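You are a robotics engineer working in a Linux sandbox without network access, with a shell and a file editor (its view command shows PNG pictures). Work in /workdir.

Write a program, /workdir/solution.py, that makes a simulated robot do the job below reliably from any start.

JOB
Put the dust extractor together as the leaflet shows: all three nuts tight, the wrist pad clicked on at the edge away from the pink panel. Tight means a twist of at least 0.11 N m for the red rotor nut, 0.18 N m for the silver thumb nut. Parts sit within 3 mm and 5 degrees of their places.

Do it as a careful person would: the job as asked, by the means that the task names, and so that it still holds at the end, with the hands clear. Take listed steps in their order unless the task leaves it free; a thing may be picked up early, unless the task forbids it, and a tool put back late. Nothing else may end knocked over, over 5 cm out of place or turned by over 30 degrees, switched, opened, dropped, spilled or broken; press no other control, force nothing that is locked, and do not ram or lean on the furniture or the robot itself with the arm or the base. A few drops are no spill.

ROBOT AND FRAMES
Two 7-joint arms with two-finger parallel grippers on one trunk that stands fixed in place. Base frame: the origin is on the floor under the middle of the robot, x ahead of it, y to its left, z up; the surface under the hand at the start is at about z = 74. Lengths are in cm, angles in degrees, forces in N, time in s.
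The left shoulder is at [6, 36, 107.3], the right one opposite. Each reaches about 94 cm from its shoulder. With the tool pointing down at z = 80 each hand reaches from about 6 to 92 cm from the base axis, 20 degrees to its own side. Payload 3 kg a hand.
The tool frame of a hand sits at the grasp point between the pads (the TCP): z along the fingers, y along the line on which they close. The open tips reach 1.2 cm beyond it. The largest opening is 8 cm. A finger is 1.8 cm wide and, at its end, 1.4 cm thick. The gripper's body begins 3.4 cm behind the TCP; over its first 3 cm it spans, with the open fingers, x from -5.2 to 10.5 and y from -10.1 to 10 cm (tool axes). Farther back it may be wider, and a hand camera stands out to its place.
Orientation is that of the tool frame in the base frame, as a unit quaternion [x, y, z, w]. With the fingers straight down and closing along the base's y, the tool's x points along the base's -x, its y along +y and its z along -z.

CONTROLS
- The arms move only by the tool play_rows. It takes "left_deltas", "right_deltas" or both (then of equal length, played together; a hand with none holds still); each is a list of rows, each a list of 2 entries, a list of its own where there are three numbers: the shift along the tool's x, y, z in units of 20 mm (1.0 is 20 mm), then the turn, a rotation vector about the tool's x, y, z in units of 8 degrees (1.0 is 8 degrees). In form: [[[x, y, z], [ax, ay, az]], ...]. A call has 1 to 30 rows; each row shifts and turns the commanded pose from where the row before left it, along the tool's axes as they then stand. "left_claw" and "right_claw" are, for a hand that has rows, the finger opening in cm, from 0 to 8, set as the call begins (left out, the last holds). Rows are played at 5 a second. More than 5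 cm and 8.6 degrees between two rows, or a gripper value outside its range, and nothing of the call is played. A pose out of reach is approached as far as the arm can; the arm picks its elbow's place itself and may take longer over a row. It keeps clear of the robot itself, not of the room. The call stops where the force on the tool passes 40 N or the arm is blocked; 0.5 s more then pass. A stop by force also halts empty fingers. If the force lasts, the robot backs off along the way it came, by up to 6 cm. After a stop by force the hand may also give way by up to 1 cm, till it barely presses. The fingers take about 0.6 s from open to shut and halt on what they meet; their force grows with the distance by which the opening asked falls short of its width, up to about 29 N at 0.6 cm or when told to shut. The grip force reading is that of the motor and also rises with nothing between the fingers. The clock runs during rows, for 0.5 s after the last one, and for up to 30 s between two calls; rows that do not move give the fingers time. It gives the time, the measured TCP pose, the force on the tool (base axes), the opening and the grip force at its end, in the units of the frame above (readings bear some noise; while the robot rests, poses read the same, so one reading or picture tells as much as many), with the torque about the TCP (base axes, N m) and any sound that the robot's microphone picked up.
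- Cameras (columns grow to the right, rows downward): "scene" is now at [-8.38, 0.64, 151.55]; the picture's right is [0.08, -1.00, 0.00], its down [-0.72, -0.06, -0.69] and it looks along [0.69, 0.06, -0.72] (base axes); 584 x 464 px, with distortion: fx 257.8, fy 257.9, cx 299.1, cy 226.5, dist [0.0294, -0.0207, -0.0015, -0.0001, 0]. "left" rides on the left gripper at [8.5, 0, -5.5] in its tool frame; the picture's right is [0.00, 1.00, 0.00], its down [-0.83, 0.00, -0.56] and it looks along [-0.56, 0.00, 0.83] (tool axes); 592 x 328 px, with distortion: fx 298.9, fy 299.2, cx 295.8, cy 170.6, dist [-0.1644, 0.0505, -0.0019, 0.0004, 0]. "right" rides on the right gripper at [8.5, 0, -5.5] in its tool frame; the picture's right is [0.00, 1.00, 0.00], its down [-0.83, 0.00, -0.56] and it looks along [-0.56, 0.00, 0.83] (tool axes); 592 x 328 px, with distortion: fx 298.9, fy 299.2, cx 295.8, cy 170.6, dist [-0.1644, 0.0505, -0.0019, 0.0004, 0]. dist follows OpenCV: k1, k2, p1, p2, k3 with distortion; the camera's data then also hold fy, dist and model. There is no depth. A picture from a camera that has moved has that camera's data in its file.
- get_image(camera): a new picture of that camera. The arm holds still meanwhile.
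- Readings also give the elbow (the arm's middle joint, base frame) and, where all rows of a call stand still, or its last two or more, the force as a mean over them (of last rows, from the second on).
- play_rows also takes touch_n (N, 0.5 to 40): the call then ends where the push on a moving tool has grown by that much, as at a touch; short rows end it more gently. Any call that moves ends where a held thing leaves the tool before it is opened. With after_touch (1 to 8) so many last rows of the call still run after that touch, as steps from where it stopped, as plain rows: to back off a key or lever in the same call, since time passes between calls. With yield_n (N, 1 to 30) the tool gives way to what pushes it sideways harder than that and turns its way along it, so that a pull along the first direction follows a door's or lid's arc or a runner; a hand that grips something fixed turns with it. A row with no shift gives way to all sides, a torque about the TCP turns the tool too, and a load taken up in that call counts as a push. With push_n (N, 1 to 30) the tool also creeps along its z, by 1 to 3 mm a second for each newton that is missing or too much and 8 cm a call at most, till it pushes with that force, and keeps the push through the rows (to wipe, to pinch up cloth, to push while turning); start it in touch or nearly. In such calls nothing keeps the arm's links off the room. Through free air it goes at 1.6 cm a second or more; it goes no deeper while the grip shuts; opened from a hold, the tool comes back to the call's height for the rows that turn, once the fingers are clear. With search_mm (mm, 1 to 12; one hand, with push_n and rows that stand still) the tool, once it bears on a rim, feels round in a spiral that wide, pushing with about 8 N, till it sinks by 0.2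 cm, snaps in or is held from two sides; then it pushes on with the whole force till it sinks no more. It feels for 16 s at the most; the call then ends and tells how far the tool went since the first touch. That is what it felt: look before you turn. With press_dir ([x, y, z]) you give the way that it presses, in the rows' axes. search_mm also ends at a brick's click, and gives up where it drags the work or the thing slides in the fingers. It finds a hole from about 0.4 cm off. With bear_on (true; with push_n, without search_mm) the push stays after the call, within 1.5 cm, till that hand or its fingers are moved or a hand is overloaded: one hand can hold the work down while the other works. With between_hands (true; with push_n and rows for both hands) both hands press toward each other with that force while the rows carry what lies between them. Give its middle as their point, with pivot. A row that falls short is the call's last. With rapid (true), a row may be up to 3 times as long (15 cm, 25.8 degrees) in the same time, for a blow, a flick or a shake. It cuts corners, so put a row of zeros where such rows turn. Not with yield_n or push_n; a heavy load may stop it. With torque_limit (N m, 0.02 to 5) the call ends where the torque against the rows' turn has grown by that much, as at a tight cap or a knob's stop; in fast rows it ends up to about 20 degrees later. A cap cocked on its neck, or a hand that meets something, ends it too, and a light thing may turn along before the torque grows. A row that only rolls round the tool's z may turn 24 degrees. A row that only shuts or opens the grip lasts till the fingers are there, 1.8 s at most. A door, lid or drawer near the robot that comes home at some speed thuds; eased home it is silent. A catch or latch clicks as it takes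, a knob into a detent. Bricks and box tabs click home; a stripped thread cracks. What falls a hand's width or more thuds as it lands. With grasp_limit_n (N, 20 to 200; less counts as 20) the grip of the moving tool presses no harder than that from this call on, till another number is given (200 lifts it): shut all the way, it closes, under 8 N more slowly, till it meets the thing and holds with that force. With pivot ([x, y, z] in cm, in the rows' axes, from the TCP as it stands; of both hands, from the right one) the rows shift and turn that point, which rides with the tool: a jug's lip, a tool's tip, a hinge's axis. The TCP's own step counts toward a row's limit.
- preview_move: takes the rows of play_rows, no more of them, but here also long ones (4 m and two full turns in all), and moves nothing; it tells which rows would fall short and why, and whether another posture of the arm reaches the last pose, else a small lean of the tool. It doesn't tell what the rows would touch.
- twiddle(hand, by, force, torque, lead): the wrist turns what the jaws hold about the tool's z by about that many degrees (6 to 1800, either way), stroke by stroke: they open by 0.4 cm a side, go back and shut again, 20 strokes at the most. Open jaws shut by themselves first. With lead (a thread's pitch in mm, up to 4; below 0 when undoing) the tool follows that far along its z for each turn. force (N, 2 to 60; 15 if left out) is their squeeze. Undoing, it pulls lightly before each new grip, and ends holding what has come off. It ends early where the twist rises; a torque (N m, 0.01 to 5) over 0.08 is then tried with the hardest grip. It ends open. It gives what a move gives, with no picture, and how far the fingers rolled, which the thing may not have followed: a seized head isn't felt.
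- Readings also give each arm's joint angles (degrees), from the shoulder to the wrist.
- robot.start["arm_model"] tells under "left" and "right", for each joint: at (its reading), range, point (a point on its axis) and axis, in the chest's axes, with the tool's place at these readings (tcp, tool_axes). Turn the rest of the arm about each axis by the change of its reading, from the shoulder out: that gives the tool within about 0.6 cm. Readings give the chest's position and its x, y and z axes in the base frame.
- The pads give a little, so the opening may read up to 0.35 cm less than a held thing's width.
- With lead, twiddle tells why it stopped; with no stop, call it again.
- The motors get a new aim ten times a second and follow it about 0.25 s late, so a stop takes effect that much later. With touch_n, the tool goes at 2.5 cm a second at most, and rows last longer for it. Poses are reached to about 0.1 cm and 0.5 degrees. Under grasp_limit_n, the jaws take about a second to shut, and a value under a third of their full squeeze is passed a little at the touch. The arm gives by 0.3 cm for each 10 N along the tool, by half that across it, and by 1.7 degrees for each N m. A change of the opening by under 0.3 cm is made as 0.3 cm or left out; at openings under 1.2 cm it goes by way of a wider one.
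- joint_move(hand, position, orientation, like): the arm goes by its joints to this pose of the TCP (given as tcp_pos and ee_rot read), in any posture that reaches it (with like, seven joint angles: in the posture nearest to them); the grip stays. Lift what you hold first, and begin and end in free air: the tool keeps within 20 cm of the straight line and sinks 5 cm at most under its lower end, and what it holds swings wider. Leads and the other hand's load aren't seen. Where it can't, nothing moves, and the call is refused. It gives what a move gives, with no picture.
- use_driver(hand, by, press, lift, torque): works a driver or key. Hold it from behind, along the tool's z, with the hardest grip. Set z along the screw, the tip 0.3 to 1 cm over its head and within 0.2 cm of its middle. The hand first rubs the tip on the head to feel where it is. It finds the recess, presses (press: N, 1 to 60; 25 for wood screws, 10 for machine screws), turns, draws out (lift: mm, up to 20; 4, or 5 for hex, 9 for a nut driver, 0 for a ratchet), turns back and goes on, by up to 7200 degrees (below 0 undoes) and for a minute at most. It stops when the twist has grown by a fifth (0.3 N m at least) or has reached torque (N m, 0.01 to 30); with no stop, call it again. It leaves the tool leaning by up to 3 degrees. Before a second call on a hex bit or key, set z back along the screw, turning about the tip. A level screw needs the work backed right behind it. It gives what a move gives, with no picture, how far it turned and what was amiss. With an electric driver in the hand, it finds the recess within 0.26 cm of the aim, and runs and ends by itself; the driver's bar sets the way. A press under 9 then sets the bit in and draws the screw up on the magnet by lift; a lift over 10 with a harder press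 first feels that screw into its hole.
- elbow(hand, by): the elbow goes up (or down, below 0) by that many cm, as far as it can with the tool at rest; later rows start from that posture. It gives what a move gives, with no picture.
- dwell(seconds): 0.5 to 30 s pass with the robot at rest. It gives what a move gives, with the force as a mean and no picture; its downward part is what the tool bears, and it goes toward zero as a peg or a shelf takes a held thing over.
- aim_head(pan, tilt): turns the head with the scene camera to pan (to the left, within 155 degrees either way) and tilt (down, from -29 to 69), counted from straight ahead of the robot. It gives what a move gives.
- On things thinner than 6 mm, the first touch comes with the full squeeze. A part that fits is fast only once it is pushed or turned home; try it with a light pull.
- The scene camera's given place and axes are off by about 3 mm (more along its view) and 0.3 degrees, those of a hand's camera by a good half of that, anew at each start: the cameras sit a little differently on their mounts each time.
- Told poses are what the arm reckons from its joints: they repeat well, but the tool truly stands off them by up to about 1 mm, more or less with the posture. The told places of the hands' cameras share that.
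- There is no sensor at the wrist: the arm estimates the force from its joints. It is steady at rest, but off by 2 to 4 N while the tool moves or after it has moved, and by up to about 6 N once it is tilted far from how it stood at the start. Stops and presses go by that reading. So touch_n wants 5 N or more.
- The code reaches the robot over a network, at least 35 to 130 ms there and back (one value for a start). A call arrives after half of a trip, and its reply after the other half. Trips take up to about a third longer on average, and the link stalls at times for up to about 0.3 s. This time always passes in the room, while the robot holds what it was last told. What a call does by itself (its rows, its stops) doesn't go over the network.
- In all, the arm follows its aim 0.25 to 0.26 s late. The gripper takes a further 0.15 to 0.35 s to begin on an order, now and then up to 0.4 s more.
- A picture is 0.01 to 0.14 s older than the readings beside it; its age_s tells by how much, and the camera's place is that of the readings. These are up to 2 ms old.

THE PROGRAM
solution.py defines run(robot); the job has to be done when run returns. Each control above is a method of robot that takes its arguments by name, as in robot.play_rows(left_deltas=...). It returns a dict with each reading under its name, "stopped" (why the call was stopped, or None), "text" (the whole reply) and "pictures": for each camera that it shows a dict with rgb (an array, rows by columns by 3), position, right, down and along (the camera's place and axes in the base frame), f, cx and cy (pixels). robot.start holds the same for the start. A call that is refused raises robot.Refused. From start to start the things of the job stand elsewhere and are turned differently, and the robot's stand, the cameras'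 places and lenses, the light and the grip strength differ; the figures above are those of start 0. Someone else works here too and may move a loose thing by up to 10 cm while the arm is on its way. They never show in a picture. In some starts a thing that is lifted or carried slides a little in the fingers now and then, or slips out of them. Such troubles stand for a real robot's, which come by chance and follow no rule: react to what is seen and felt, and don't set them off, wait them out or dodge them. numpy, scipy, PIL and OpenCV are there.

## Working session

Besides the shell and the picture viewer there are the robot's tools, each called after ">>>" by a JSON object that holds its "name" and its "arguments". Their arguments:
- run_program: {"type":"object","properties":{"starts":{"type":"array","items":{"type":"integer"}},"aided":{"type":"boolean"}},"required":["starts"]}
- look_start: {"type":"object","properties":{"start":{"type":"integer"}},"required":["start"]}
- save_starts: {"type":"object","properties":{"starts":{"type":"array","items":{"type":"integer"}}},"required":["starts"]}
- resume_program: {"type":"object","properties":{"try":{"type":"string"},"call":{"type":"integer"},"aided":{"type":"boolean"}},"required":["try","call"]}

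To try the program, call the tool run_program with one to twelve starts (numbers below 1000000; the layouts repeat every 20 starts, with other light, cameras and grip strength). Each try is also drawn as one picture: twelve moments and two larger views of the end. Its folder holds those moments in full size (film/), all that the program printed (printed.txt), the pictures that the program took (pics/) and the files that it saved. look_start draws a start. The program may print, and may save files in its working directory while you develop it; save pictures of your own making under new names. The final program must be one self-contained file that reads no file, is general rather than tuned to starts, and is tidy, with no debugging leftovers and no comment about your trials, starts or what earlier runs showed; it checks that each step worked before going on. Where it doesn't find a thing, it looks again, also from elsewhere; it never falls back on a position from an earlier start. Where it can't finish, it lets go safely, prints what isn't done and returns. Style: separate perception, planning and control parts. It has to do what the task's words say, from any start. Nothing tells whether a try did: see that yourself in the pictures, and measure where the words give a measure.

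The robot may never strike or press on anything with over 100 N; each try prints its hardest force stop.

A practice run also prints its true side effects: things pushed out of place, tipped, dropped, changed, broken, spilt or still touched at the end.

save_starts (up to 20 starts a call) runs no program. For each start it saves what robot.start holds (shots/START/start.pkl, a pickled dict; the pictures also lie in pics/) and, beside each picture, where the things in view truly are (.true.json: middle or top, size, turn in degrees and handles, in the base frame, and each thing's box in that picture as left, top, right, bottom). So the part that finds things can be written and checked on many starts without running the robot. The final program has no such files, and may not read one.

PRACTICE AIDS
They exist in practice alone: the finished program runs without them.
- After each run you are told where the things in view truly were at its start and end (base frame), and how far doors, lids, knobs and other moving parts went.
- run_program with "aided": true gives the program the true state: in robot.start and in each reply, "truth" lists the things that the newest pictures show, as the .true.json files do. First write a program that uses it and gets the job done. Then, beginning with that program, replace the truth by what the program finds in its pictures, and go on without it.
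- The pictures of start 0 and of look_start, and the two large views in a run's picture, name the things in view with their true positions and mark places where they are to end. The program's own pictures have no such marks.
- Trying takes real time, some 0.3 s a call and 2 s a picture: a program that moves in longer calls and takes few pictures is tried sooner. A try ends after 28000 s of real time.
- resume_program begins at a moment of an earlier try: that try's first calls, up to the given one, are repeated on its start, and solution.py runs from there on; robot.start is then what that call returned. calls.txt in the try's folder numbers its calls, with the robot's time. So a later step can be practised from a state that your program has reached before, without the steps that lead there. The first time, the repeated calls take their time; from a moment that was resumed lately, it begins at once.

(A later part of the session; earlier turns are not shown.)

```bash
cd /workdir && cat src/g_*.py
```

```text
# ----------------------------------------------------------------------------
# Control
# ----------------------------------------------------------------------------

STILL = [[0, 0, 0], [0, 0, 0]]
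TOUCH = 6.0
ATTEMPTS = 10
PITCH = 0.1
HOVER = 5.5


def row_between(a, b):
    step = a.inverse() @ b
    return [(step.p / 2).tolist(), (rotation_vector(step.R) / 8).tolist()]


class Hand:
    """Moves one hand and reads its senses. Both hands share the latest readings."""

    def __init__(self, robot, side, readings):
        model = robot.start["arm_model"][side]
        self.robot, self.side, self.readings = robot, side, readings
        self.arm = Arm(side, np.array(model["point"][0], float), np.array(model["range"][6], float))
        self.aim = self.pose   # the commanded pose, from which the next row starts
        self.elbow_inward = False
        self.mount = None
        self.heard = ""

    def call(self, control, **arguments):
        try:
            reply = getattr(self.robot, control)(**arguments)
        except self.robot.Refused as refusal:
            raise Setback(f"a call was refused: {refusal}") from refusal
        self.readings.update(reply)
        self.heard += " ".join(re.findall(r"heard.*", reply["text"]))
        return reply

    def reading(self, name):
        return self.readings[f"{self.side}_{name}"]

    @property
    def pose(self):
        return Pose(self.reading("tcp_pos"), Rotation.from_quat(self.reading("ee_rot")).as_matrix())

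    @property
    def heading(self):
        roll = self.arm.sign * self.reading("joint angles")[6]
        return nearest_angle(heading_of(self.aim), self.arm.bearing(self.aim.p) + roll)

    @property
    def swivel(self):
        """How far the elbow is swung out of the arm's upright plane."""
        return abs(self.reading("joint angles")[2])

    @property
    def twist(self):
        return self.reading("moment")[2]

    def holds(self, kind):
        widths = kind.width, TOPPLED_HOLDS.get(kind, kind).width
        return any(abs(self.reading("gripper_width") - width) < 0.3 for width in widths)

    def look(self):
        picture = self.call("get_image", camera=self.side)["pictures"][self.side]
        return View(picture, self.pose, self.reading("gripper_width"), self.mount or Pose())

    def play(self, rows, claw=None, **options):
        """Plays rows and says whether they were stopped."""
        options[f"{self.side}_deltas"] = rows
        if claw is not None:
            options[f"{self.side}_claw"] = claw
        reply, start = self.call("play_rows", **options), self.aim
        for shift, turn in rows:
            self.aim = self.aim @ Pose(np.multiply(shift, 2), rotation(np.multiply(turn, 8)))
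        if reply["stopped"] or "push_n" in options:
            way = start.R[:, 2] if "push_n" in options else unit(self.aim.p - start.p)
            self.aim = start.shifted(way * (way @ (self.pose.p - start.p)))
        if "now the measured" in reply["text"] or not self.is_at(self.aim):
            self.aim = self.pose
        return bool(reply["stopped"])

    def grip(self, opening):
        self.play([STILL], opening)

    def rows_to(self, target, stride):
        start, headings = self.aim, np.array([self.heading, self.arm.heading(target)])
        leans = [rotation_vector(rotation([0, 0, -heading]) @ pose.R @ DOWN)
                 for heading, pose in zip(headings, (start, target))]
        turn = abs(headings[1] - headings[0]) + np.linalg.norm(leans[1] - leans[0])
        count = int(max(np.linalg.norm(target.p - start.p) / stride, turn / 8.4)) + 1
        poses = [Pose(start.p + share * (target.p - start.p),
                      rotation([0, 0, headings @ [1 - share, share]]) @ rotation(leans[0] + share * (leans[1] - leans[0])) @ DOWN)
                 for share in np.linspace(0, 1, count + 1)]
        return [row_between(a, b) for a, b in zip(poses, poses[1:])]

    def travel(self, target, stride, **options):
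        """Heads straight for a pose and says whether something stopped the hand."""
        for _ in range(4):
            rows = self.rows_to(target, stride) + [STILL]
            if self.play(rows[:30], **options):
                return True
            if len(rows) <= 31:
                break
        return False

    def is_at(self, target):
        miss = self.pose.inverse() @ target
        return np.linalg.norm(miss.p) < 0.5 and np.linalg.norm(rotation_vector(miss.R)) < 2

    def mind_elbow(self, p):
        """Swings the elbow inward for work near the shoulder, lest it go outward into the room; else keeps it up."""
        inward, reach = self.arm.reach_to(p) < NEAR + 4 * self.elbow_inward, self.arm.reach_to(self.aim.p)
        if inward and not self.elbow_inward:
            self.withdraw(self.arm.towards(p, NEAR + 10))
            self.take_posture(inward)
        elif not inward and (self.elbow_inward or self.swivel > (30 if reach > FAR and self.aim.p[2] > 89 else 60)):
            self.withdraw(self.aim.p if reach > FAR else self.arm.towards(self.aim.p, FAR))
            self.call("elbow", hand=self.side, by=25)
            if self.swivel > 30:
                self.take_posture(inward)
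        self.elbow_inward = inward

    def withdraw(self, place):
        """Takes the hand upright to the free air above a place."""
        self.rise(92)
        self.move(hand_pose([*place[:2], self.aim.p[2]], self.heading))

    def take_posture(self, inward):
        self.call("joint_move", hand=self.side, position=self.aim.p.tolist(),
                  orientation=Rotation.from_matrix(self.aim.R).as_quat().tolist(),
                  like=self.arm.posture(self.aim, inward).tolist())

    def go(self, target, stride=4.0, claw=None, within=0.5):
        if self.aim.gap(target) > 6:
            self.mind_elbow(target.p)
        self.move(target, stride, claw, within)

    def move(self, target, stride=4.0, claw=None, within=0.5):
        """Moves through free air. A miss that the joints' play does not explain is an error of the aim."""
        for _ in range(3):
            if self.travel(target, stride, claw=claw):
                raise Setback(f"the {self.side} hand was stopped: {self.readings['stopped']}")
            miss = self.aim.inverse() @ self.pose
            self.aim = self.aim @ Pose(beyond(miss.p, 0.05), rotation(beyond(rotation_vector(miss.R), 0.25)))
            if self.is_at(target) and self.pose.gap(target) < within:
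                break
        if not self.is_at(target):
            raise Setback(f"the {self.side} hand falls short of its aim")

    def lower(self, target, stride=0.25):
        """Moves down until the hand touches something, and says whether it did."""
        return self.travel(target, stride, touch_n=TOUCH)

    def rise(self, z):
        if self.pose.p[2] < z - 0.5:
            self.go(self.aim.raised(z - self.aim.p[2]), 2.0)

    def take_hold(self, kind, grasp, opening, distance):
        """Comes to a grasp from that far behind it and shuts the fingers."""
        self.heard = ""
        self.go(grasp @ Pose((0, 0, -distance)), claw=opening)
        if distance > HOVER:
            self.go(grasp @ Pose((0, 0, -HOVER)), 2.0)
        for _ in range(3):
            self.lower(grasp, 0.3)
            short = (self.pose.inverse() @ grasp).p[2]
            if short < 0.25:
                break
        if short > (0.7 if kind in SMALL else 0.3):
            raise Setback("the fingers came down on something")
        self.grip(0)
        if not self.holds(kind):
            raise Setback("the fingers did not get it")

    def spin(self, p, heading):
        """Sets the hand upright at a place and rolls it to a heading."""
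        turn = self.heading - heading
        count = int(abs(turn) / 23.5) + 1
        upright = row_between(self.aim, hand_pose(p, self.heading))
        if self.play([upright] + [[[0, 0, 0], [0, 0, turn / count / 8]]] * count):
            raise Setback(f"the {self.side} hand was stopped: {self.readings['stopped']}")

    def park(self):
        if not self.is_at(self.arm.rest_pose()):
            self.rise(92)
            self.go(self.arm.rest_pose())


class Assembler:
    """Does the leaflet's steps, checks each one, and takes it up anew after a setback."""

    def __init__(self, robot):
        readings = dict(robot.start)
        self.hands = {side: Hand(robot, side, readings) for side in ("left", "right")}
        self.scene = Scene([hand.arm for hand in self.hands.values()])
        self.hand = self.hands["left"]
        self.held = None       # the part in the hand, where it was taken from
        self.in_hand = None    # its pose in the tool frame
        self.surveys = 0
        self.lost = True       # whether the table has to be surveyed

    def run(self):
        for step in LEAFLET:
            if not self.complete(step):
                break
        for hand in self.hands.values():
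            self.safely(hand.park)
        if self.scene.pending:
            print("Not done:", ", ".join(step.kind.name for step in self.scene.pending))
        else:
            print("The extractor is assembled.")

    @staticmethod
    def safely(action):
        try:
            action()
        except Setback as setback:
            print(f"While clearing the hand: {setback}")

    def complete(self, step):
        for _ in range(ATTEMPTS):
            try:
                self.attempt(step)
                return True
            except Setback as setback:
                print(f"{step.kind.name}: {setback}")
                self.lost = self.lost or isinstance(setback, Lost)
                self.safely(self.let_go)
        return False

    def attempt(self, step):
        scene, kind = self.scene, step.kind
        if self.lost:
            self.survey()
        part = scene.next_part(kind)
        if not (scene.extractor.aside(part.centre) < 0 and self.is_seated(step) and self.take_again(step, part)):
            self.make_room(part)
            self.fetch(step, part)
            self.insert(step)
        self.fasten(step)
        if not self.is_seated(step):
            raise Setback("it is not seen on its seat")
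        scene.loose.remove(part)
        scene.done.append(step)

    def use(self, side):
        """Gives the work to one hand, with the other out of its way."""
        for hand in self.hands.values():
            if hand.side != side:
                hand.park()
        self.hand = self.hands[side]
        return self.hand

    # Looking

    def survey(self):
        """Looks over the whole table for the extractor, the loose parts and the boards."""
        scene, looks = self.scene, {}
        self.surveys += 1
        for side in self.hands:
            hand, views = self.use(side), []
            hand.rise(95)
            for pose in hand.arm.viewpoints(self.surveys - 1):
                hand.go(pose, claw=8.0)
                views.append(hand.look())
            looks[side] = views, area_around([WORKSPACE[:, 0].mean(), 25 * hand.arm.sign], 35)
        scene.housing = find_extractor(scene.cover, looks.values())
        if scene.housing is None:
            raise Lost("the housing is not in sight")
        for side in reversed(self.hands):
            if self.hands[side].mount is None:
                self.calibrate(side)
            for view in looks[side][0]:
                view.camera = view.told @ self.hands[side].mount
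                view.hide(scene.extractor.hull())
        self.find_pink_panel()
        kinds = [step.kind for step in scene.pending]
        scene.loose = find_loose([kind for kind in kinds if kind.period], looks.values(), scene.likelihood)
        scene.boards = scene.boards or find_boards(looks["left"][0] + looks["right"][0], scene.loose)
        scene.loose += find_loose([kind for kind in kinds if not kind.period], looks.values(), scene.likelihood)
        self.lost = False

    def calibrate(self, side):
        hand, views = self.use(side), []
        for turn in (90, 20, -55, -130):
            hand.go(hand.arm.over(self.scene.housing.p, 96, hand.arm.sign * turn))
            views.append(hand.look())
        hand.mount = calibrate(HOUSING, self.scene.housing, views)
        if hand.mount is None:
            raise Lost("the views of the housing disagree")

    def find_pink_panel(self):
        """Turns the housing's frame so that the pink panel is on its -y side."""
        scene, hand = self.scene, self.hand
        scene.housing = min((scene.housing, scene.housing @ HALF_TURN),
                            key=lambda pose: hand.arm.reach_to(pose.apply([0, -1, 0])))
        before_wall = hand.arm.over(scene.housing.apply([0, -9, 0]), 93).p
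        hand.go(hand_pose(before_wall, scene.housing.yaw + 90))
        view = hand.look()
        self.measure_extractor(view)
        if not shows_pink_panel(scene.housing, view):
            scene.housing = scene.housing @ HALF_TURN

    def measure_extractor(self, view):
        housing = track_extractor(self.scene.housing, self.scene.cover, view)
        if housing is None:
            raise Lost("the housing has moved")
        self.scene.housing = housing

    def look_down(self, p):
        """A picture from the empty hand above a place on the extractor."""
        self.hand.rise(90)
        self.hand.go(self.hand.arm.over(p, 92), claw=6.0)
        return self.hand.look()

    def is_seated(self, step):
        scene = self.scene
        view = self.look_down((step.place(scene.housing).p + scene.housing.p) / 2)
        housing = track_extractor(scene.housing, step if step.kind in COVERS else scene.cover, view)
        seated = housing is not None and judge_seat(step.kind, step.place(housing), view, step.rest - step.seat[2])
        if seated:
            scene.housing = housing
        return seated

    def look_round(self, p, turns):
        """Pictures of a place, with the hand turned by each of these angles."""
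        hand, views = self.hand, []
        height = max(p[2] + 15, TABLE + 16)
        hand.rise(height)
        hand.mind_elbow(p)
        for turn in turns:
            hand.go(hand.arm.facing(p, height, hand.arm.sign * turn), claw=7.0)
            views.append(hand.look())
        return views

    def locate(self, part):
        """Looks at the place where a part was last seen, and moves it to where it is found."""
        kind, barred = part.kind, functools.partial(self.scene.bars, part)
        top = np.clip(part.pose.p[2], BOARD_TOP, TABLE + HOUSING.size[2])
        place = np.array([*part.centre[:2], (BOARD_TOP + top) / 2])
        views = self.look_round(place, (45, -45) if top < BOARD_TOP + 1 else (70, 0, -70))
        for sure, found in find(kind, [(views, area_around(place, 12))], (TABLE, top), barred)[:3]:
            if sure < SURE or found.pose.tilt > 15 or np.linalg.norm(found.centre - place) > 4:
                views = self.look_round(found.centre, (-90, -25, 25, 90))
                floors = TABLE, found.centre[2] + 1
                sure, found = (find(kind, [(views, area_around(found.centre, 2.5))], floors, barred) or [(0, None)])[0]
            if sure > LIKELY:
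                part.pose = attitude(found, views)
                return views
        self.scene.refute(part)
        raise Lost("it is not where it was")

    def inspect(self, part, grasp, views):
        """Comes near a part and measures it once more, just before it is taken."""
        hand, above = self.hand, grasp.tool @ Pose((0, 0, -HOVER))
        hand.go(above.raised(max(hand.aim.p[2] - above.p[2], 0)), claw=grasp.opening)
        hand.go(above, 3.0)
        near = hand.look()
        part.pose = refine(part, views + [near])
        if agreement(part, near) < 0.35 and self.scene.extractor.aside(part.centre) > 0:
            raise Setback("it has moved")

    # Handling

    def make_room(self, part):
        """Slides the extractor along the table if an arm would lack reach or room, and measures it."""
        scene = self.scene
        shift = slide_plan(scene)
        if shift is not None:
            hand = self.use(scene.arm_for(scene.housing.p).side)
            self.measure_extractor(self.look_down(scene.housing.p))
            kind, handle = scene.handle.kind, scene.handle.place(scene.housing)
            p = handle.apply(kind.grip) + UP * (0.7 if kind is FRAME else 0)
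            heading = nearest_angle(handle.yaw + 90, hand.heading, 180) if kind is FRAME else hand.arm.easy_heading(scene.housing, p)
            hand.take_hold(kind, hand_pose(p, heading), kind.opening, 90 - p[2])
            hand.travel(hand.aim.shifted(shift), 0.6, touch_n=18)
            scene.housing = scene.housing.shifted((hand.pose.p - p) * [1, 1, 0])
            hand.grip(kind.opening)
            self.measure_extractor(self.look_down(scene.housing.p))
        self.use(scene.arm_for(part.pose.p).side)
        if part.kind is GRILLE and scene.extractor.aside(part.centre) > 7:   # once held, it hides the extractor
            self.measure_extractor(self.look_down(scene.housing.p))

    def fetch(self, step, part):
        """Finds a part, takes it and lifts it."""
        scene, hand = self.scene, self.hand
        expected, views = part.pose, self.locate(part)
        if np.linalg.norm(part.pose.p - expected.p) > 2 and slide_plan(scene) is not None:
            raise Setback("the hand needs more room for it")
        grasp = best_grasp(scene, hand.arm, step, part)
        try:
            self.inspect(part, grasp, views)
            grasp = best_grasp(scene, hand.arm, step, part, grasp.tool)
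            hand.take_hold(part.kind, grasp.tool, grasp.opening, HOVER)
        except Setback:
            scene.failed.append(grasp.tool)
            raise
        self.held, self.in_hand = part, hand.aim.inverse() @ part.pose
        hand.go(hand.aim @ Pose((0, 0, -1.5)), 0.5)
        if self.in_hand.tilt < 180 - FROM_BELOW:
            self.pass_on(part)
            raise Setback("it lay upside down and is laid right first")
        if self.in_hand.tilt < 180 - STEEP:
            raise Setback("it leans and is laid flat first")
        self.carry(hand.aim)

    def pass_on(self, part):
        """Turns over a part that is held from below, by giving it to the other hand."""
        giver, kind = self.hand, part.kind
        taker = next(hand for hand in self.hands.values() if hand is not giver)
        giver.rise(MEETING[2])
        giver.go(hand_pose(MEETING, 0), 2.5)
        giver.move(giver.arm.offering())
        self.check_grip()
        pose = giver.pose @ self.in_hand
        grasp = taking_over(Part(kind, pose), giver.pose)
        try:
            taker.move(grasp @ Pose((0, 0, -10)))
            taker.take_hold(kind, grasp, kind.opening, HOVER)
            self.hand, self.in_hand = taker, taker.aim.inverse() @ pose
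        finally:
            empty = giver if self.hand is taker else taker
            empty.grip(min(empty.reading("gripper_width") + 1.5, 8.0))
            empty.move(empty.aim @ Pose((0, 0, -8)), 2.0)
            empty.move(empty.arm.rest_pose())
            self.hand.move(hand_pose(MEETING, self.hand.heading))
            part.pose = self.hand.pose @ self.in_hand

    def take_again(self, step, part):
        """Takes hold of a part that seems to be in its place, and says whether it was there."""
        scene, hand, kind = self.scene, self.hand, step.kind
        self.in_hand = hand_pose(kind.grip, (kind.headings or [0])[0]).inverse()
        grasps = [seating(scene, hand.arm, step, Pose.level((0, 0, 0), turn) @ self.in_hand) for turn in (0, 180)]
        grasp = min(grasps, key=hand.arm.strain).raised(step.rest - step.seat[2])
        try:
            hand.take_hold(kind, grasp, kind.opening, 90 - grasp.p[2])
        except Setback:
            self.let_go()
            return False
        self.held, self.in_hand = part, grasp.inverse() @ step.place(scene.housing).raised(step.rest - step.seat[2])
        return True

    def carry(self, tool):
        """Takes the held part to above a hand pose, at a height that clears the studs."""
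        lowest = Part(self.held.kind, tool @ self.in_hand).hull()[:, 2].min()
        self.hand.go(tool.raised(CARRY_HEIGHT - lowest), 2.5)
        self.check_grip()

    def check_grip(self):
        if not self.hand.holds(self.held.kind):
            raise Setback("it slipped out of the fingers")

    def aim(self, step):
        """Measures the held part and the extractor in one picture, and returns the hand pose that seats the part."""
        scene, hand, kind = self.scene, self.hand, step.kind
        self.carry(seating(scene, hand.arm, step, self.in_hand))
        view = hand.look()
        pose, share = track_held(kind, view.tool @ self.in_hand, view)
        if share < 0.4 or pose.tilt > 12:
            raise Setback("it sits askew in the fingers")
        self.in_hand = view.tool.inverse() @ pose
        if kind is not GRILLE:
            view.hide(Part(kind, pose).hull())
            self.measure_extractor(view)
        return seating(scene, hand.arm, step, self.in_hand)

    def insert(self, step):
        """Lowers the held part until it rests, feeling for the way in if it lands too high."""
        hand = self.hand

        def excess():
            self.check_grip()
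            return (hand.pose @ self.in_hand).p[2] - self.scene.housing.p[2] - step.rest

        tolerance = min((step.entry - step.rest) / 2, 0.6)
        for _ in range(3):
            seated = self.aim(step)
            hand.go(seated.raised(step.entry - step.seat[2] + 0.7), 2.0, within=0.09)
            touched = hand.lower(seated.raised(step.rest - step.seat[2] - 0.9))
            for options in ({}, {"search_mm": 4}):
                if excess() > tolerance:
                    hand.play([STILL] * 4, push_n=9, **options)
                    touched = hand.lower(hand.aim.raised(-excess() - 0.9))
            if touched and -0.7 < excess() < tolerance:
                return
            self.carry(hand.aim)
        raise Setback("it does not go in")

    def fasten(self, step):
        """Makes the held part fast if it needs that, and lets go of it."""
        if step.kind is PAD:
            self.click_on()
        self.held.pose, self.held = step.place(self.scene.housing), None
        if step.twist:
            self.screw_down(step)
        self.hand.grip(step.kind.opening)
        self.hand.rise(90)

    def click_on(self):
        """Pushes the pad home; if no click is heard, a light pull tells whether it is fast."""
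        hand = self.hand
        for force in (24, 30, 36):
            if force <= 30:
                hand.play([STILL] * 5, push_n=force)
            else:
                hand.play([STILL] * 3, push_n=1)
                hand.travel(hand.aim.raised(-1.6), 0.1, touch_n=force)
            if re.search("snap|click", hand.heard):
                return
        hand.play([STILL] * 3, push_n=1)
        start = hand.aim
        if not (hand.travel(start.raised(0.8), 0.15, touch_n=TOUCH) and hand.pose.p[2] < start.p[2] + 0.5):
            raise Setback("it does not click on")

    def screw_down(self, step):
        """Runs a nut down with a light grip, which slips once it is seated, and tightens it with the full one."""
        hand, kind = self.hand, step.kind
        axis = (hand.pose @ self.in_hand).apply(UP * kind.size[2] / 2)[:2]
        floor = self.scene.housing.p[2] + kind.grip[2]
        to_turn = (step.rest - step.seat[2]) / PITCH * 360
        low, high = hand.arm.free_headings(self.scene.housing, [*axis, floor + step.seat[2]])
        light, loose = kind.width - 0.15, kind.width + 0.9

        def place(turned):
            return [*axis, floor + max(step.rest - PITCH * turned / 360, step.seat[2])]

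        turned = 0.0
        while turned < 2.2 * to_turn:
            hand.grip(loose)
            hand.spin(place(turned), high)
            if turned > min(to_turn, 2200) and self.tighten(kind, loose) > step.twist + 0.06:
                return
            hand.grip(light)
            if not hand.holds(kind):
                raise Setback("it is not on its thread")
            turned += hand.heading - low
            hand.spin(place(turned), low)
        raise Setback("it does not get tight")

    def tighten(self, kind, loose):
        """Turns the nut on in small steps with the full grip and returns the greatest twist that it took."""
        hand, twists = self.hand, []
        hand.grip(0)
        for _ in range(6):
            hand.play([[[0, 0, 0], [0, 0, 6 / 8]], STILL, STILL])
            twists.append(hand.twist)
        hand.grip(loose)
        return max(twists) - hand.twist

    def let_go(self):
        """Leaves the hand empty and high, with what it held laid down, on a board if it can get there."""
        hand, part, self.held = self.hand, self.held, None
        if part:
            low = TABLE + part.kind.grip[2]
            if hand.holds(part.kind):
                tool = laying(self.scene, hand.arm, part, self.in_hand)
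                self.safely(lambda: self.carry_back(part, tool))
                low = tool.p[2] - 0.9
            if hand.holds(part.kind):
                hand.lower(hand.aim.raised(low - hand.aim.p[2]))
            part.pose = hand.pose @ self.in_hand
        hand.grip(min(hand.reading("gripper_width") + 1.5, 8.0))
        hand.rise(92)

    def carry_back(self, part, tool):
        """Takes the held part to just above the hand pose that lays it down."""
        hand = self.hand
        near = hand.pose.gap(tool) < 6 and hand.pose.p[2] < tool.p[2] + 1
        hand.rise(tool.p[2] + 4 if near else CARRY_HEIGHT + part.kind.grip[2] + 1)
        hand.go(tool.raised(hand.aim.p[2] - tool.p[2]), 2.5)
        hand.go(tool.raised(2.0), 2.0)


def run(robot):
    Assembler(robot).run()
```

```bash
cd /workdir && cat mk ed.py; echo ------; cat src/devtail.py 2>/dev/null || cat devtail.py; echo ------; cat x4.py; echo ------; cat x2.py; echo -----; cat S R L2
```

```text
#!/bin/bash
cd /workdir; cat src/[a-g]_*.py > solution.py; [ "$1" = final ] || cat devtail.py >> solution.py; [ -f "$1" ] && cat $1 >> solution.py; python3 -m pyflakes solution.py 2>/dev/null; python3 -c "import solution"
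def sub(f,a,b,n=1):
    s=open(f).read(); assert s.count(a)==n,(f,a,s.count(a)); open(f,'w').write(s.replace(a,b))
def between(f,a,b,new):
    s=open(f).read(); i=s.index(a); j=s.index(b,i); open(f,'w').write(s[:i]+new+s[j:])
a,b,c,d,e,f,g=['/workdir/src/'+n+'.py' for n in 'a_geometry b_models c_view d_search e_scene f_plan g_control'.split()]
t='/workdir/devtail.py'
------


# ---- dev instrumentation ----
import pickle as _pk, time as _tm, traceback as _tb, builtins as _bi
_LOG=None; _SHOTS=[]; _ST={'tag':'','R':None}
def _log(*a):
    global _LOG
    if _LOG is None: _LOG=open('log.txt','w')
    _LOG.write('%6.1f '%(_ST['R']['clock'] if _ST['R'] else 0)+' '.join(str(x) for x in a)+'\n'); _LOG.flush()
def print(*a):
    _log('##',*a); _bi.print(*a)
def _ps(p): return '(%.2f %.2f %.2f y%.1f t%.1f)'%(*p.p,p.yaw,p.tilt)
def _truth(word,near=None):
    T=[t for t in (_ST['R'].get('truth') or []) if t['name'].endswith(word) or (word=='red nut' and t['name']=='red rotor nut') or (word=='silver nut' and t['name']=='silver thumb nut')]
    if near is not None: T=sorted(T,key=lambda t:np.linalg.norm(np.array(t['centre'][:2])-near[:2]))[:1]
    return ' '.join('T[%.1f %.1f %.1f y%.0f t%.0f]'%(*t['centre'][:2],t['foot_top_z'][0],t['yaw'],t['tilt']) for t in T)
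_call=Hand.call
def _hcall(self,control,**a):
    _ST['R']=self.readings; _ST['n']=_ST.get('n',0)+1
    r=_call(self,control,**a); s=self.side
    if control=='get_image':
        p=dict(r['pictures'][s]); p.update(tag=_ST['tag'],housing=_ST.get('housing',lambda:None)(),cam=s,truth=r.get('truth'),mount=None if self.mount is None else (self.mount.p,self.mount.R),call=_ST['n'],state={k:v for k,v in self.readings.items() if k not in('pictures','arm_model','truth')})
        import io; from PIL import Image
        b=io.BytesIO(); Image.fromarray(p['rgb']).save(b,'PNG',compress_level=1); p['rgb']=b.getvalue()
        _SHOTS.append(p); _log('   shot',len(_SHOTS)-1,_ST['tag'])
    else:
        ex=[l.split('; the commanded')[0][:170] for l in r['text'].split('\n') if not l.startswith(('left','right','chest','head','clock','stops so'))]
        o={k.replace(s+'_',''):v for k,v in a.items() if not k.endswith('deltas') and v is not None} if control=='play_rows' else control
        _log('      c%d'%_ST['n'],s[0],len(a.get(s+'_deltas',[])),o or '','p',r[s+'_tcp_pos'],'h%.1f'%heading_of(self.pose),'F',r[s+'_wrist_force'],'Mz',r[s+'_moment'][2],'w',r[s+'_gripper_width'],r[s+'_grip_force'],'j7',r[s+'_joint angles'][6],'ey',r[s+'_elbow'][1],ex or '')
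    return r
Hand.call=_hcall
_play=Hand.play
def _hplay(self,*a,**k):
    r=_play(self,*a,**k); d=self.pose.p-self.aim.p
    if np.abs(d).max()>0.12: _log('        off aim',np.round(d,2))
    return r
Hand.play=_hplay
_js=judge_seat
def judge_seat(kind,seat,view,play):
    global fit
    o=fit; got=[]
    fit=lambda *a,**k:(got.append(o(*a,**k)),got[-1])[1]
    r=_js(kind,seat,view,play); fit=o; pose=got[-1]
    _log('   judge',kind.name,'sup %.2f col %.2f'%(support(kind.edges,pose,view),colour_match(kind,pose,view)),np.round(pose.p-seat.p,2),'tilt %.1f'%pose.tilt)
    return r
def _wrapm(name):
    f=getattr(Assembler,name)
    def g(self,*a,**k):
        _ST['housing']=lambda:None if self.scene.housing is None else (self.scene.housing.p,self.scene.housing.R,len(self.scene.done))
        old=_ST['tag']; _ST['tag']=name+(' '+a[0].kind.name if a and isinstance(a[0],(Step,Part)) else '')
        if name in('complete','survey','let_go','make_room'): _log('>',_ST['tag'],'call',_ST.get('n',0))
        try:
            r=f(self,*a,**k)
            if name=='survey':
                _log('  housing',_ps(self.scene.housing),_truth('housing'))
                for p in self.scene.loose: _log('  loose',p.kind.name,_ps(p.pose))
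                for b in self.scene.boards: _log('  board',np.round(b.size,1),_ps(b.pose))
            if name=='locate': _log('  located',_ps(a[0].pose),_truth(a[0].kind.name,a[0].pose.p))
            if name=='tighten': _log('  twist %.3f'%r)
            if name=='is_seated': _log('  seated',r,_truth(a[0].kind.name,a[0].place(self.scene.housing).p),_truth('housing'))
            if name=='insert': _log('  inserted at',_ps(self.hand.pose@self.in_hand))
            return r
        finally: _ST['tag']=old
    setattr(Assembler,name,g)
for _n in 'complete survey calibrate find_pink_panel look_down is_seated inspect locate make_room aim insert tighten let_go'.split():
    if hasattr(Assembler,_n): _wrapm(_n)
def _wrapf(name,fmt):
    f=globals()[name]
    def g(*a,**k):
        t=_tm.process_time(); r=f(*a,**k); _log('  ',name,fmt(r,*a),'%.1fs'%(_tm.process_time()-t) if _tm.process_time()-t>1 else ''); return r
    globals()[name]=g
_wrapf('track_level',lambda r,k,e,v:'%s %s %.2f moved %.2f %s'%(k.name,_ps(r[0]),r[1],r[0].gap(e),_truth(k.name)))
_wrapf('track_held',lambda r,k,e,v:'%s %s %.2f d%s %s'%(k.name,_ps(r[0]),r[1],np.round((r[0].p-e.p)@v.tool.R,2),_truth(k.name,e.p)))
_wrapf('find',lambda r,k,*a:k.name+' '+' '.join('%.2f%s'%(m,_ps(p.pose)) for m,p in r[:3]))
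_wrapf('best_grasp',lambda r,sc,arm,st,p,*a:'%s %s heading %.0f lean %.0f open %.1f drawback %.0f crowd %.0f strain %.0f'%(_ps(p.pose),_truth(p.kind.name,p.pose.p),heading_of(r.tool),lean_of(r.tool),r.opening,r.drawback,crowding(sc,p,r.tool,r.opening),arm.strain(r.tool)))
_wrapf('laying',lambda r,sc,arm,p,ih:'%s lean %.0f part %s crowd %.0f strain %.0f'%(np.round(r.p,1),lean_of(r),_ps(r@ih),crowding(sc,p,r.raised(.6),p.kind.opening),arm.strain(r)))
_wrapf('slide_plan',lambda r,*a:str(r))
_run=run
def run(robot):
    try: _run(robot)
    except Exception: _log(_tb.format_exc()); raise
    finally: _pk.dump(_SHOTS,open('shots.pkl','wb'))
------
# dev harness: turn a part over on purpose, then practise righting it
def run(robot):
    global taking_over, laying
    import os
    start=int(re.findall(r'start(\d+)',os.getcwd())[-1])
    A=Assembler(robot); A.survey(); sc=A.scene
    real_take,real_lay=taking_over,laying
    try:
      for index,mode in PLANS[start%len(PLANS)]:
        step=LEAFLET[index]; part=sc.parts(step.kind)[0]; kind=step.kind
        try:
            A.use(sc.arm_for(part.pose.p).side); A.fetch(step,part)
            def flipped(p,giver):
                if kind.period:
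                    F=Pose((0,0,1.26 if kind is CARTRIDGE else 2.3),rotation([180,0,0]))
                    return real_take(Part(TOPPLED_HOLDS[kind] if kind is CARTRIDGE else kind,p.pose@F),giver)
                return real_take(Part(kind,p.pose@Pose((0,0,kind.size[2]),rotation([180,0,0]))),giver)
            hand=A.hand; origin=part.pose
            if mode=='flip':
                taking_over=flipped; A.pass_on(part); taking_over=real_take
                hand=A.hand; ih=A.in_hand; spot=free_spot(sc,hand.arm,part,Pose.level((54,hand.arm.sign*22,75),part.pose.yaw))
                tool=hand_pose(spot+UP*(4.0 if kind is CARTRIDGE else 2.5),hand.heading)
            else:
                spot=free_spot(sc,hand.arm,part,Pose.level(hand.arm.towards(origin.p,46),90))
                b=hand.arm.bearing(spot)
                tool=Pose(spot+UP*(8.6 if kind is PAD else 5.5),rotation([0,0,b])@rotation([0,75 if kind is PAD else 85,0])@rotation([0,0,90*(kind is PAD)])@DOWN)
            hand.rise(92); hand.go(tool.raised(92-tool.p[2])); hand.go(tool.raised(2)); hand.lower(tool.raised(-1.5*(mode=='flip')))
            part.pose=hand.pose@A.in_hand; A.held=None; A.let_go(); _log('DROP',kind.name,mode,_ps(part.pose))
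        except Setback as s: print('harness',s); A.safely(A.let_go); continue
        for k in range(5):
            try:
                if A.lost: A.survey(); part=sc.parts(kind)[0]
                A.use(sc.arm_for(part.pose.p).side); A.fetch(step,part); print('RIGHTED',kind.name,k); A.let_go(); break
            except Setback as s: print(kind.name,s); A.lost=isinstance(s,Lost); A.safely(A.let_go)
    except Exception: _log(_tb.format_exc()); raise
    finally: _pk.dump(_SHOTS,open('shots.pkl','wb'))
PLANS=[[(1,'flip'),(3,'flip'),(8,'side')],[(6,'flip'),(8,'flip'),(6,'side')]]
------
# dev harness: drop chosen parts on purpose to practise the recovery
def run(robot):
    global ATTEMPTS, LEAFLET
    seed=int(abs(robot.start['left_tcp_pos'][0]*100+robot.start['right_tcp_pos'][2]*1000))+SEED
    rng=np.random.default_rng(seed)
    import os
    start=int(re.findall(r'start(\d+)',os.getcwd())[-1]) if re.findall(r'start(\d+)',os.getcwd()) else seed
    _log('cwd',os.getcwd(),start)
    plan=PLANS[start%len(PLANS)]
    keep={0,1} if set(plan)<={0,1} else set(range(2,max(plan)+1))-({3,4} if min(plan)>4 else set())-({6,7} if min(plan)>7 else set())
    steps=list(LEAFLET); drops={steps[i]:NDROPS for i in plan}
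    LEAFLET[:]=[s for i,s in enumerate(steps) if i in keep]; ATTEMPTS=NDROPS+7
    Assembler.screw_down=lambda self,step:None
    aim=Assembler.aim
    def dropping(self,step):
        if drops.get(step,0)>0:
            drops[step]-=1; hand=self.hand
            goal=seating(self.scene,hand.arm,step,self.in_hand); back=hand.pose.p-goal.p; back[2]=0
            if np.linalg.norm(back)<12: back=rotation([0,0,rng.uniform(-40,40)])@(hand.arm.rest_pose().p-goal.p)*[1,1,0]
            dist=rng.uniform(0,0.3) if rng.random()<0.2 else rng.uniform(0,11+step.kind.radius)
            self.carry(goal.shifted(unit(back)*(dist+2.5)))
            hand.play([STILL]+hand.rows_to(hand.aim.shifted(-unit(back)*2.5),2.6)+[STILL]*2,step.kind.opening) if dist>0.3 else (self.carry(goal),hand.grip(step.kind.opening))
            hand.grip(0); _log('DROP',step.kind.name,'dist %.1f'%dist)
            self.check_grip()
        return aim(self,step)
    Assembler.aim=dropping
    try: Assembler(robot).run()
    except Exception: _log(_tb.format_exc()); raise
    finally: _pk.dump(_SHOTS,open('shots.pkl','wb'))
SEED=0; NDROPS=4
PLANS=[(0,1),(2,3),(5,6),(1,),(3,4),(6,8),(8,)]
-----
#!/bin/bash
# S run : brief summary
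for d in runs/$1_start*; do python3 - $d <<'P'
import sys,re
L=open(sys.argv[1]+'/log.txt').read().split('\n')
f=[float(m[1]) for l in L for m in [re.search(r' find \D+ (\d\.\d\d)',l)] if m]
tw=[float(m[1]) for l in L for m in [re.search(r'twist (\S+)',l)] if m]
ey=[float(m[1]) for l in L if re.search(r' c\d+ l ',l) for m in [re.search(r' ey (\S+)',l)] if m]
ag=[float(m[1]) for l in L for m in [re.search(r'judge .* sup (\S+)',l)] if m]
tr=[float(m[1]) for l in L for m in [re.search(r'track_\w+ .*\) (\d\.\d\d) ',l)] if m]
print(sys.argv[1][5:],'find<',sorted(f)[:3],'tw',[t for t in tw if t>0.08],'ey',max(ey),'judge<',sorted(ag)[:2],'track<',sorted(tr)[:2],'surveys',sum('> survey' in l for l in L),'locates',sum('located' in l for l in L),'shots',sum('shot' in l for l in L))
P
done
#!/bin/bash
# R run : drop-harness summary
for d in runs/$1_start*; do echo "== $d"; grep -E "DROP|##|laying|slide_plan \[|located|Traceback|Error" $d/log.txt | awk '/located/{ if(!want) next; want=0 } /DROP|laying/{want=1} {print}' | sed -E 's/; the commanded pose.*//; s/^ +//; s/ +/ /g' | grep -v "slipped out of the f" | cut -c1-${W:-130}; done
#!/bin/bash
# L2 dir pattern before after
grep -v "shot\|off aim\|slide_plan None" runs/$1/log.txt | sed -E "s/ Mz [-0-9.]+//; s/\(left hand\)|\(right hand\)//; s/; the commanded pose is now the measured one//; s/^ +//; s/  +/ /g" | grep -m${5:-1} -B$3 -A$4 -- "$2" | cut -c1-${W:-170}
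```

```bash
cd /workdir && ls runs | tail -5; W=200 ./L2 034_start101 "DROP wrist pad" 0 130 | grep -v " c[0-9]* [lr] [0-9]* *p " | cut -c1-200 | head -70
```

```text
033_start123
033_start124
033_start126
034_start100
034_start101
329.5 DROP wrist pad flip (57.73 25.92 78.37 y143.1 t179.6)
331.6 c160 l 8 {'claw': 7.0} p [56.35, 23.57, 91.58] h56.1 F [-2.5, 0.9, 0.6] w 7.02 0.1 j7 64.6 ey 30.49 
334.1 c162 l 9 {'claw': 7.0} p [55.09, 26.42, 91.62] h-11.1 F [-0.6, -1.0, -0.2] w 7.02 0.1 j7 -2.9 ey 32.5 
336.5 c164 l 9 {'claw': 7.0} p [57.33, 28.56, 91.57] h-78.4 F [-1.0, -1.1, 0.8] w 7.02 0.2 j7 -73.7 ey 32.4 
336.5 find wrist pad 0.71(57.33 26.06 77.77 y93.7 t171.5) 3.9s
341.9 c166 l 4 {'claw': 7.0} p [57.99, 28.6, 91.68] h-97.9 F [-0.9, 0.2, -0.4] w 7.02 0.2 j7 -93.2 ey 32.42 
344.3 c168 l 9 {'claw': 7.0} p [55.25, 27.55, 91.63] h-34.7 F [0.3, -0.4, 0.6] w 7.02 0.0 j7 -27.8 ey 32.8 
346.4 c170 l 7 {'claw': 7.0} p [54.79, 25.24, 91.61] h12.6 F [0.6, 1.0, 1.4] w 7.02 0.1 j7 22.1 ey 32.2 
348.8 c172 l 9 {'claw': 7.0} p [56.93, 23.23, 91.67] h76.0 F [-1.5, 0.4, 0.0] w 7.02 0.1 j7 83.7 ey 29.8 
348.8 find wrist pad 0.62(57.57 25.85 75.51 y0.0 t8.1) 0.42(57.44 28.94 75.25 y-176.0 t63.6) 3.3s
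348.8 find wrist pad 0.62(57.33 26.06 77.78 y101.6 t172.2) 0.42(57.34 26.88 76.27 y170.6 t116.4) 6.7s
348.8 located (57.33 26.04 77.77 y151.2 t173.7) T[57.4 25.9 74.8 y-180 t172]
348.8 best_grasp (57.33 26.04 77.77 y151.2 t173.7) T[57.4 25.9 74.8 y-180 t172] heading 0 lean 6 open 4.0 drawback 49 crowd 80 strain 11 
358.5 c174 l 11 {'claw': 4.0} p [56.85, 25.96, 91.66] h0.5 F [-1.0, -0.9, 1.3] w 4.0 0.1 j7 9.9 ey 32.01 
360.1 best_grasp (57.36 26.06 77.80 y122.6 t173.1) T[57.4 25.9 74.8 y-180 t172] heading 0 lean 6 open 4.0 drawback 49 crowd 68 strain 11 
361.2 c177 l 2 {'claw': 4.0} p [56.86, 25.96, 82.48] h0.5 F [-1.0, -0.5, 0.0] w 4.0 0.0 j7 1.0 ey 28.2 
365.7 c178 l 20 {'touch_n': 6.0} p [57.43, 26.01, 76.99] h0.6 F [-0.2, -0.3, 2.4] w 4.0 0.0 j7 -2.8 ey 27.32 
366.9 c179 l 1 {'claw': 0} p [57.44, 26.01, 76.99] h0.6 F [-0.1, -0.3, 2.4] w 3.17 34.5 j7 -2.8 ey 27.32 
381.1 c185 r 3 {'claw': 4.7} p [55.34, -6.1, 97.39] h0.2 F [0.3, 2.0, -1.2] w 4.64 0.1 j7 -57.4 ey -46.7 
385.6 c186 r 20 {'touch_n': 6.0} p [55.34, -0.61, 97.08] h0.2 F [-0.2, 3.0, -1.3] w 4.64 0.0 j7 -59.4 ey -44.71 
386.6 c187 r 1 {'claw': 0} p [55.34, -0.61, 97.07] h0.2 F [-0.2, 2.9, -1.4] w 3.17 34.3 j7 -59.4 ey -44.71 
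387.8 c188 l 1 {'claw': 4.67} p [57.96, 0.03, 97.08] h0.2 F [2.1, 2.1, -3.0] w 4.64 0.1 j7 -57.8 ey 30.02 
395.5 ## wrist pad it lay upside down and is laid right first
395.5 > let_go call 191
395.5 laying [63.9 12.1 76.8] lean 10 part (66.76 12.09 75.76 y0.5 t10.0) crowd 13 strain 39 
403.2 c194 r 13 {'touch_n': 6.0} p [63.95, 12.16, 76.78] h0.5 F [-0.7, 2.1, -1.5] w 3.17 34.1 j7 56.3 ey -18.6 ['stopped in row 11 : the force on the tool changed by as much as was asked']
404.2 c195 r 1 {'claw': 4.67} p [63.95, 12.15, 76.77] h0.5 F [-1.0, 2.0, -2.0] w 4.64 0.0 j7 56.4 ey -18.6 
412.4 c198 l 9 {'claw': 7.0} p [64.01, 11.01, 90.27] h21.7 F [-1.8, -0.3, 0.6] w 6.95 0.1 j7 45.9 ey 28.32 
415.5 c200 l 12 {'claw': 7.0} p [65.43, 14.69, 90.23] h-64.9 F [-0.8, -0.8, 1.2] w 6.95 0.1 j7 -38.3 ey 32.12 
415.5 find wrist pad 0.78(66.78 11.96 74.40 y1.3 t9.8) 
415.5 located (66.91 11.77 74.01 y1.5 t0.0) T[66.7 11.8 74.0 y-179 t21]
415.5 best_grasp (66.91 11.77 74.01 y1.5 t0.0) T[66.7 11.8 74.0 y-179 t21] heading 1 lean 0 open 4.7 drawback 88 crowd 879 strain 23 
419.0 c202 l 9 {'claw': 4.7} p [66.97, 11.78, 90.28] h1.4 F [-1.0, 1.3, -0.5] w 4.64 0.0 j7 25.3 ey 28.7 
420.4 best_grasp (66.92 11.79 74.01 y1.0 t0.0) T[66.7 11.8 74.0 y-179 t21] heading 1 lean 0 open 4.7 drawback 88 crowd 879 strain 23 
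422.2 c205 l 2 {'claw': 4.7} p [66.87, 11.78, 81.37] h0.8 F [-0.9, 0.5, 1.0] w 4.64 0.1 j7 25.4 ey 27.58 
425.0 c206 l 20 {'touch_n': 6.0} p [66.98, 11.75, 78.84] h0.9 F [-1.1, 0.6, 1.6] w 4.64 0.2 j7 25.7 ey 27.21 ['stopped in row 11 : the force on the tool changed by as much as was asked']
426.1 c207 l 11 {'touch_n': 6.0} p [66.93, 11.75, 78.84] h0.8 F [-2.1, 0.2, 2.1] w 4.64 1.0 j7 25.6 ey 27.21 ['stopped in row 3 : the force on the tool changed by as much as was asked']
427.2 c208 l 11 {'touch_n': 6.0} p [66.96, 11.74, 78.84] h0.8 F [-1.0, -0.6, 1.8] w 4.64 0.0 j7 25.7 ey 27.21 ['stopped in row 3 : the force on the tool changed by as much as was asked']
427.2 ## wrist pad the fingers came down on something
427.2 > let_go call 208
428.2 c209 l 1 {'claw': 6.14} p [66.95, 11.75, 78.85] h0.8 F [-1.4, -0.9, 1.2] w 6.16 0.2 j7 25.7 ey 27.21 
431.7 c211 l 4 {'claw': 7.0} p [64.32, 10.64, 89.98] h21.8 F [-0.1, 1.2, 1.8] w 6.95 0.1 j7 46.2 ey 27.91 
434.8 c213 l 12 {'claw': 7.0} p [65.77, 14.45, 90.01] h-65.0 F [-1.2, -1.6, 1.8] w 6.95 0.1 j7 -38.5 ey 31.89 
434.8 find wrist pad 0.68(66.78 11.81 74.34 y1.7 t4.0) 
434.8 located (66.90 11.77 74.01 y1.5 t0.0) T[66.6 11.8 74.0 y-178 t21]
434.8 best_grasp (66.90 11.77 74.01 y1.5 t0.0) T[66.6 11.8 74.0 y-178 t21] heading 2 lean 0 open 4.7 drawback 234 crowd 877 strain 23 
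438.3 c215 l 9 {'claw': 4.7} p [66.19, 11.76, 89.93] h1.6 F [-1.1, 1.5, 1.2] w 4.64 0.0 j7 25.7 ey 28.6 
439.6 best_grasp (66.90 11.76 74.01 y1.4 t0.0) T[66.6 11.8 74.0 y-178 t21] heading 1 lean 0 open 4.7 drawback 234 crowd 861 strain 23 
441.4 c218 l 2 {'claw': 4.7} p [66.19, 11.73, 81.45] h1.5 F [-0.9, 0.1, 0.4] w 4.64 0.0 j7 26.2 ey 27.51 
445.7 c219 l 20 {'touch_n': 6.0} p [66.25, 11.73, 76.49] h1.5 F [0.2, 0.3, 1.3] w 4.64 0.0 j7 26.3 ey 26.8 ['stopped in row 19 : the force on the tool changed by as much as was asked']
446.8 c220 l 4 {'touch_n': 6.0} p [66.31, 11.77, 76.38] h1.5 F [0.0, 1.8, 1.3] w 4.64 0.0 j7 26.3 ey 26.8 ['stopped in row 3 : the force on the tool changed by as much as was asked']
448.0 c221 l 3 {'touch_n': 6.0} p [66.25, 11.8, 76.02] h1.5 F [0.7, 1.1, 4.4] w 4.64 0.1 j7 26.4 ey 26.69 
449.5 c222 l 1 {'claw': 0} p [66.22, 11.69, 76.05] h1.5 F [-0.6, 0.1, 4.3] w 3.6 33.7 j7 26.5 ey 26.69 
449.5 ## wrist pad the fingers did not get it
449.5 > let_go call 222
450.6 c223 l 1 {'claw': 5.1} p [66.28, 11.88, 76.05] h1.6 F [-0.4, 3.8, 4.1] w 5.08 0.1 j7 26.4 ey 26.69 
454.6 c225 l 4 {'claw': 7.0} p [64.33, 10.69, 90.01] h21.3 F [-0.2, 0.3, 0.7] w 7.02 0.1 j7 45.6 ey 27.82 
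457.6 c227 l 12 {'claw': 7.0} p [65.75, 14.42, 90.03] h-65.0 F [0.0, -0.8, 0.8] w 7.02 0.1 j7 -38.7 ey 31.8 
457.6 find wrist pad 0.66(66.79 11.77 74.31 y2.5 t3.1) 
457.6 located (66.87 11.73 74.01 y2.5 t0.0) T[66.6 11.8 74.0 y-177 t21]
457.6 best_grasp (66.87 11.73 74.01 y2.5 t0.0) T[66.6 11.8 74.0 y-177 t21] heading 3 lean 0 open 4.7 drawback 124 crowd 863 strain 24 
461.3 c229 l 10 {'claw': 4.7} p [67.22, 11.77, 89.96] h2.6 F [-0.2, 0.0, 2.5] w 4.72 0.1 j7 25.9 ey 28.3 
462.7 best_grasp (66.88 11.74 74.01 y2.4 t0.0) T[66.6 11.8 74.0 y-177 t21] heading 2 lean 0 open 4.7 drawback 124 crowd 851 strain 24 
464.5 c232 l 2 {'claw': 4.7} p [67.19, 11.73, 81.32] h2.4 F [-0.4, 0.2, 1.6] w 4.72 0.1 j7 26.3 ey 27.21 
467.2 c233 l 20 {'touch_n': 6.0} p [67.22, 11.7, 78.85] h2.5 F [-0.8, -0.1, 1.9] w 4.72 0.0 j7 26.5 ey 26.91 ['stopped in row 11 : the force on the tool changed by as much as was asked']
468.3 c234 l 11 {'touch_n': 6.0} p [67.23, 11.68, 78.85] h2.5 F [0.6, -0.1, 0.8] w 4.72 0.1 j7 26.5 ey 26.81 ['stopped in row 3 : the force on the tool changed by as much as was asked']
469.4 c235 l 11 {'touch_n': 6.0} p [67.25, 11.67, 78.85] h2.5 F [0.4, 0.2, 1.7] w 4.72 0.7 j7 26.5 ey 26.81 ['stopped in row 3 : the force on the tool changed by as much as was asked']
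469.4 ## wrist pad the fingers came down on something
469.4 > let_go call 235
470.6 c236 l 1 {'claw': 6.22} p [67.26, 11.79, 78.85] h2.5 F [0.4, 0.0, 0.5] w 6.19 0.0 j7 26.4 ey 26.9 
```

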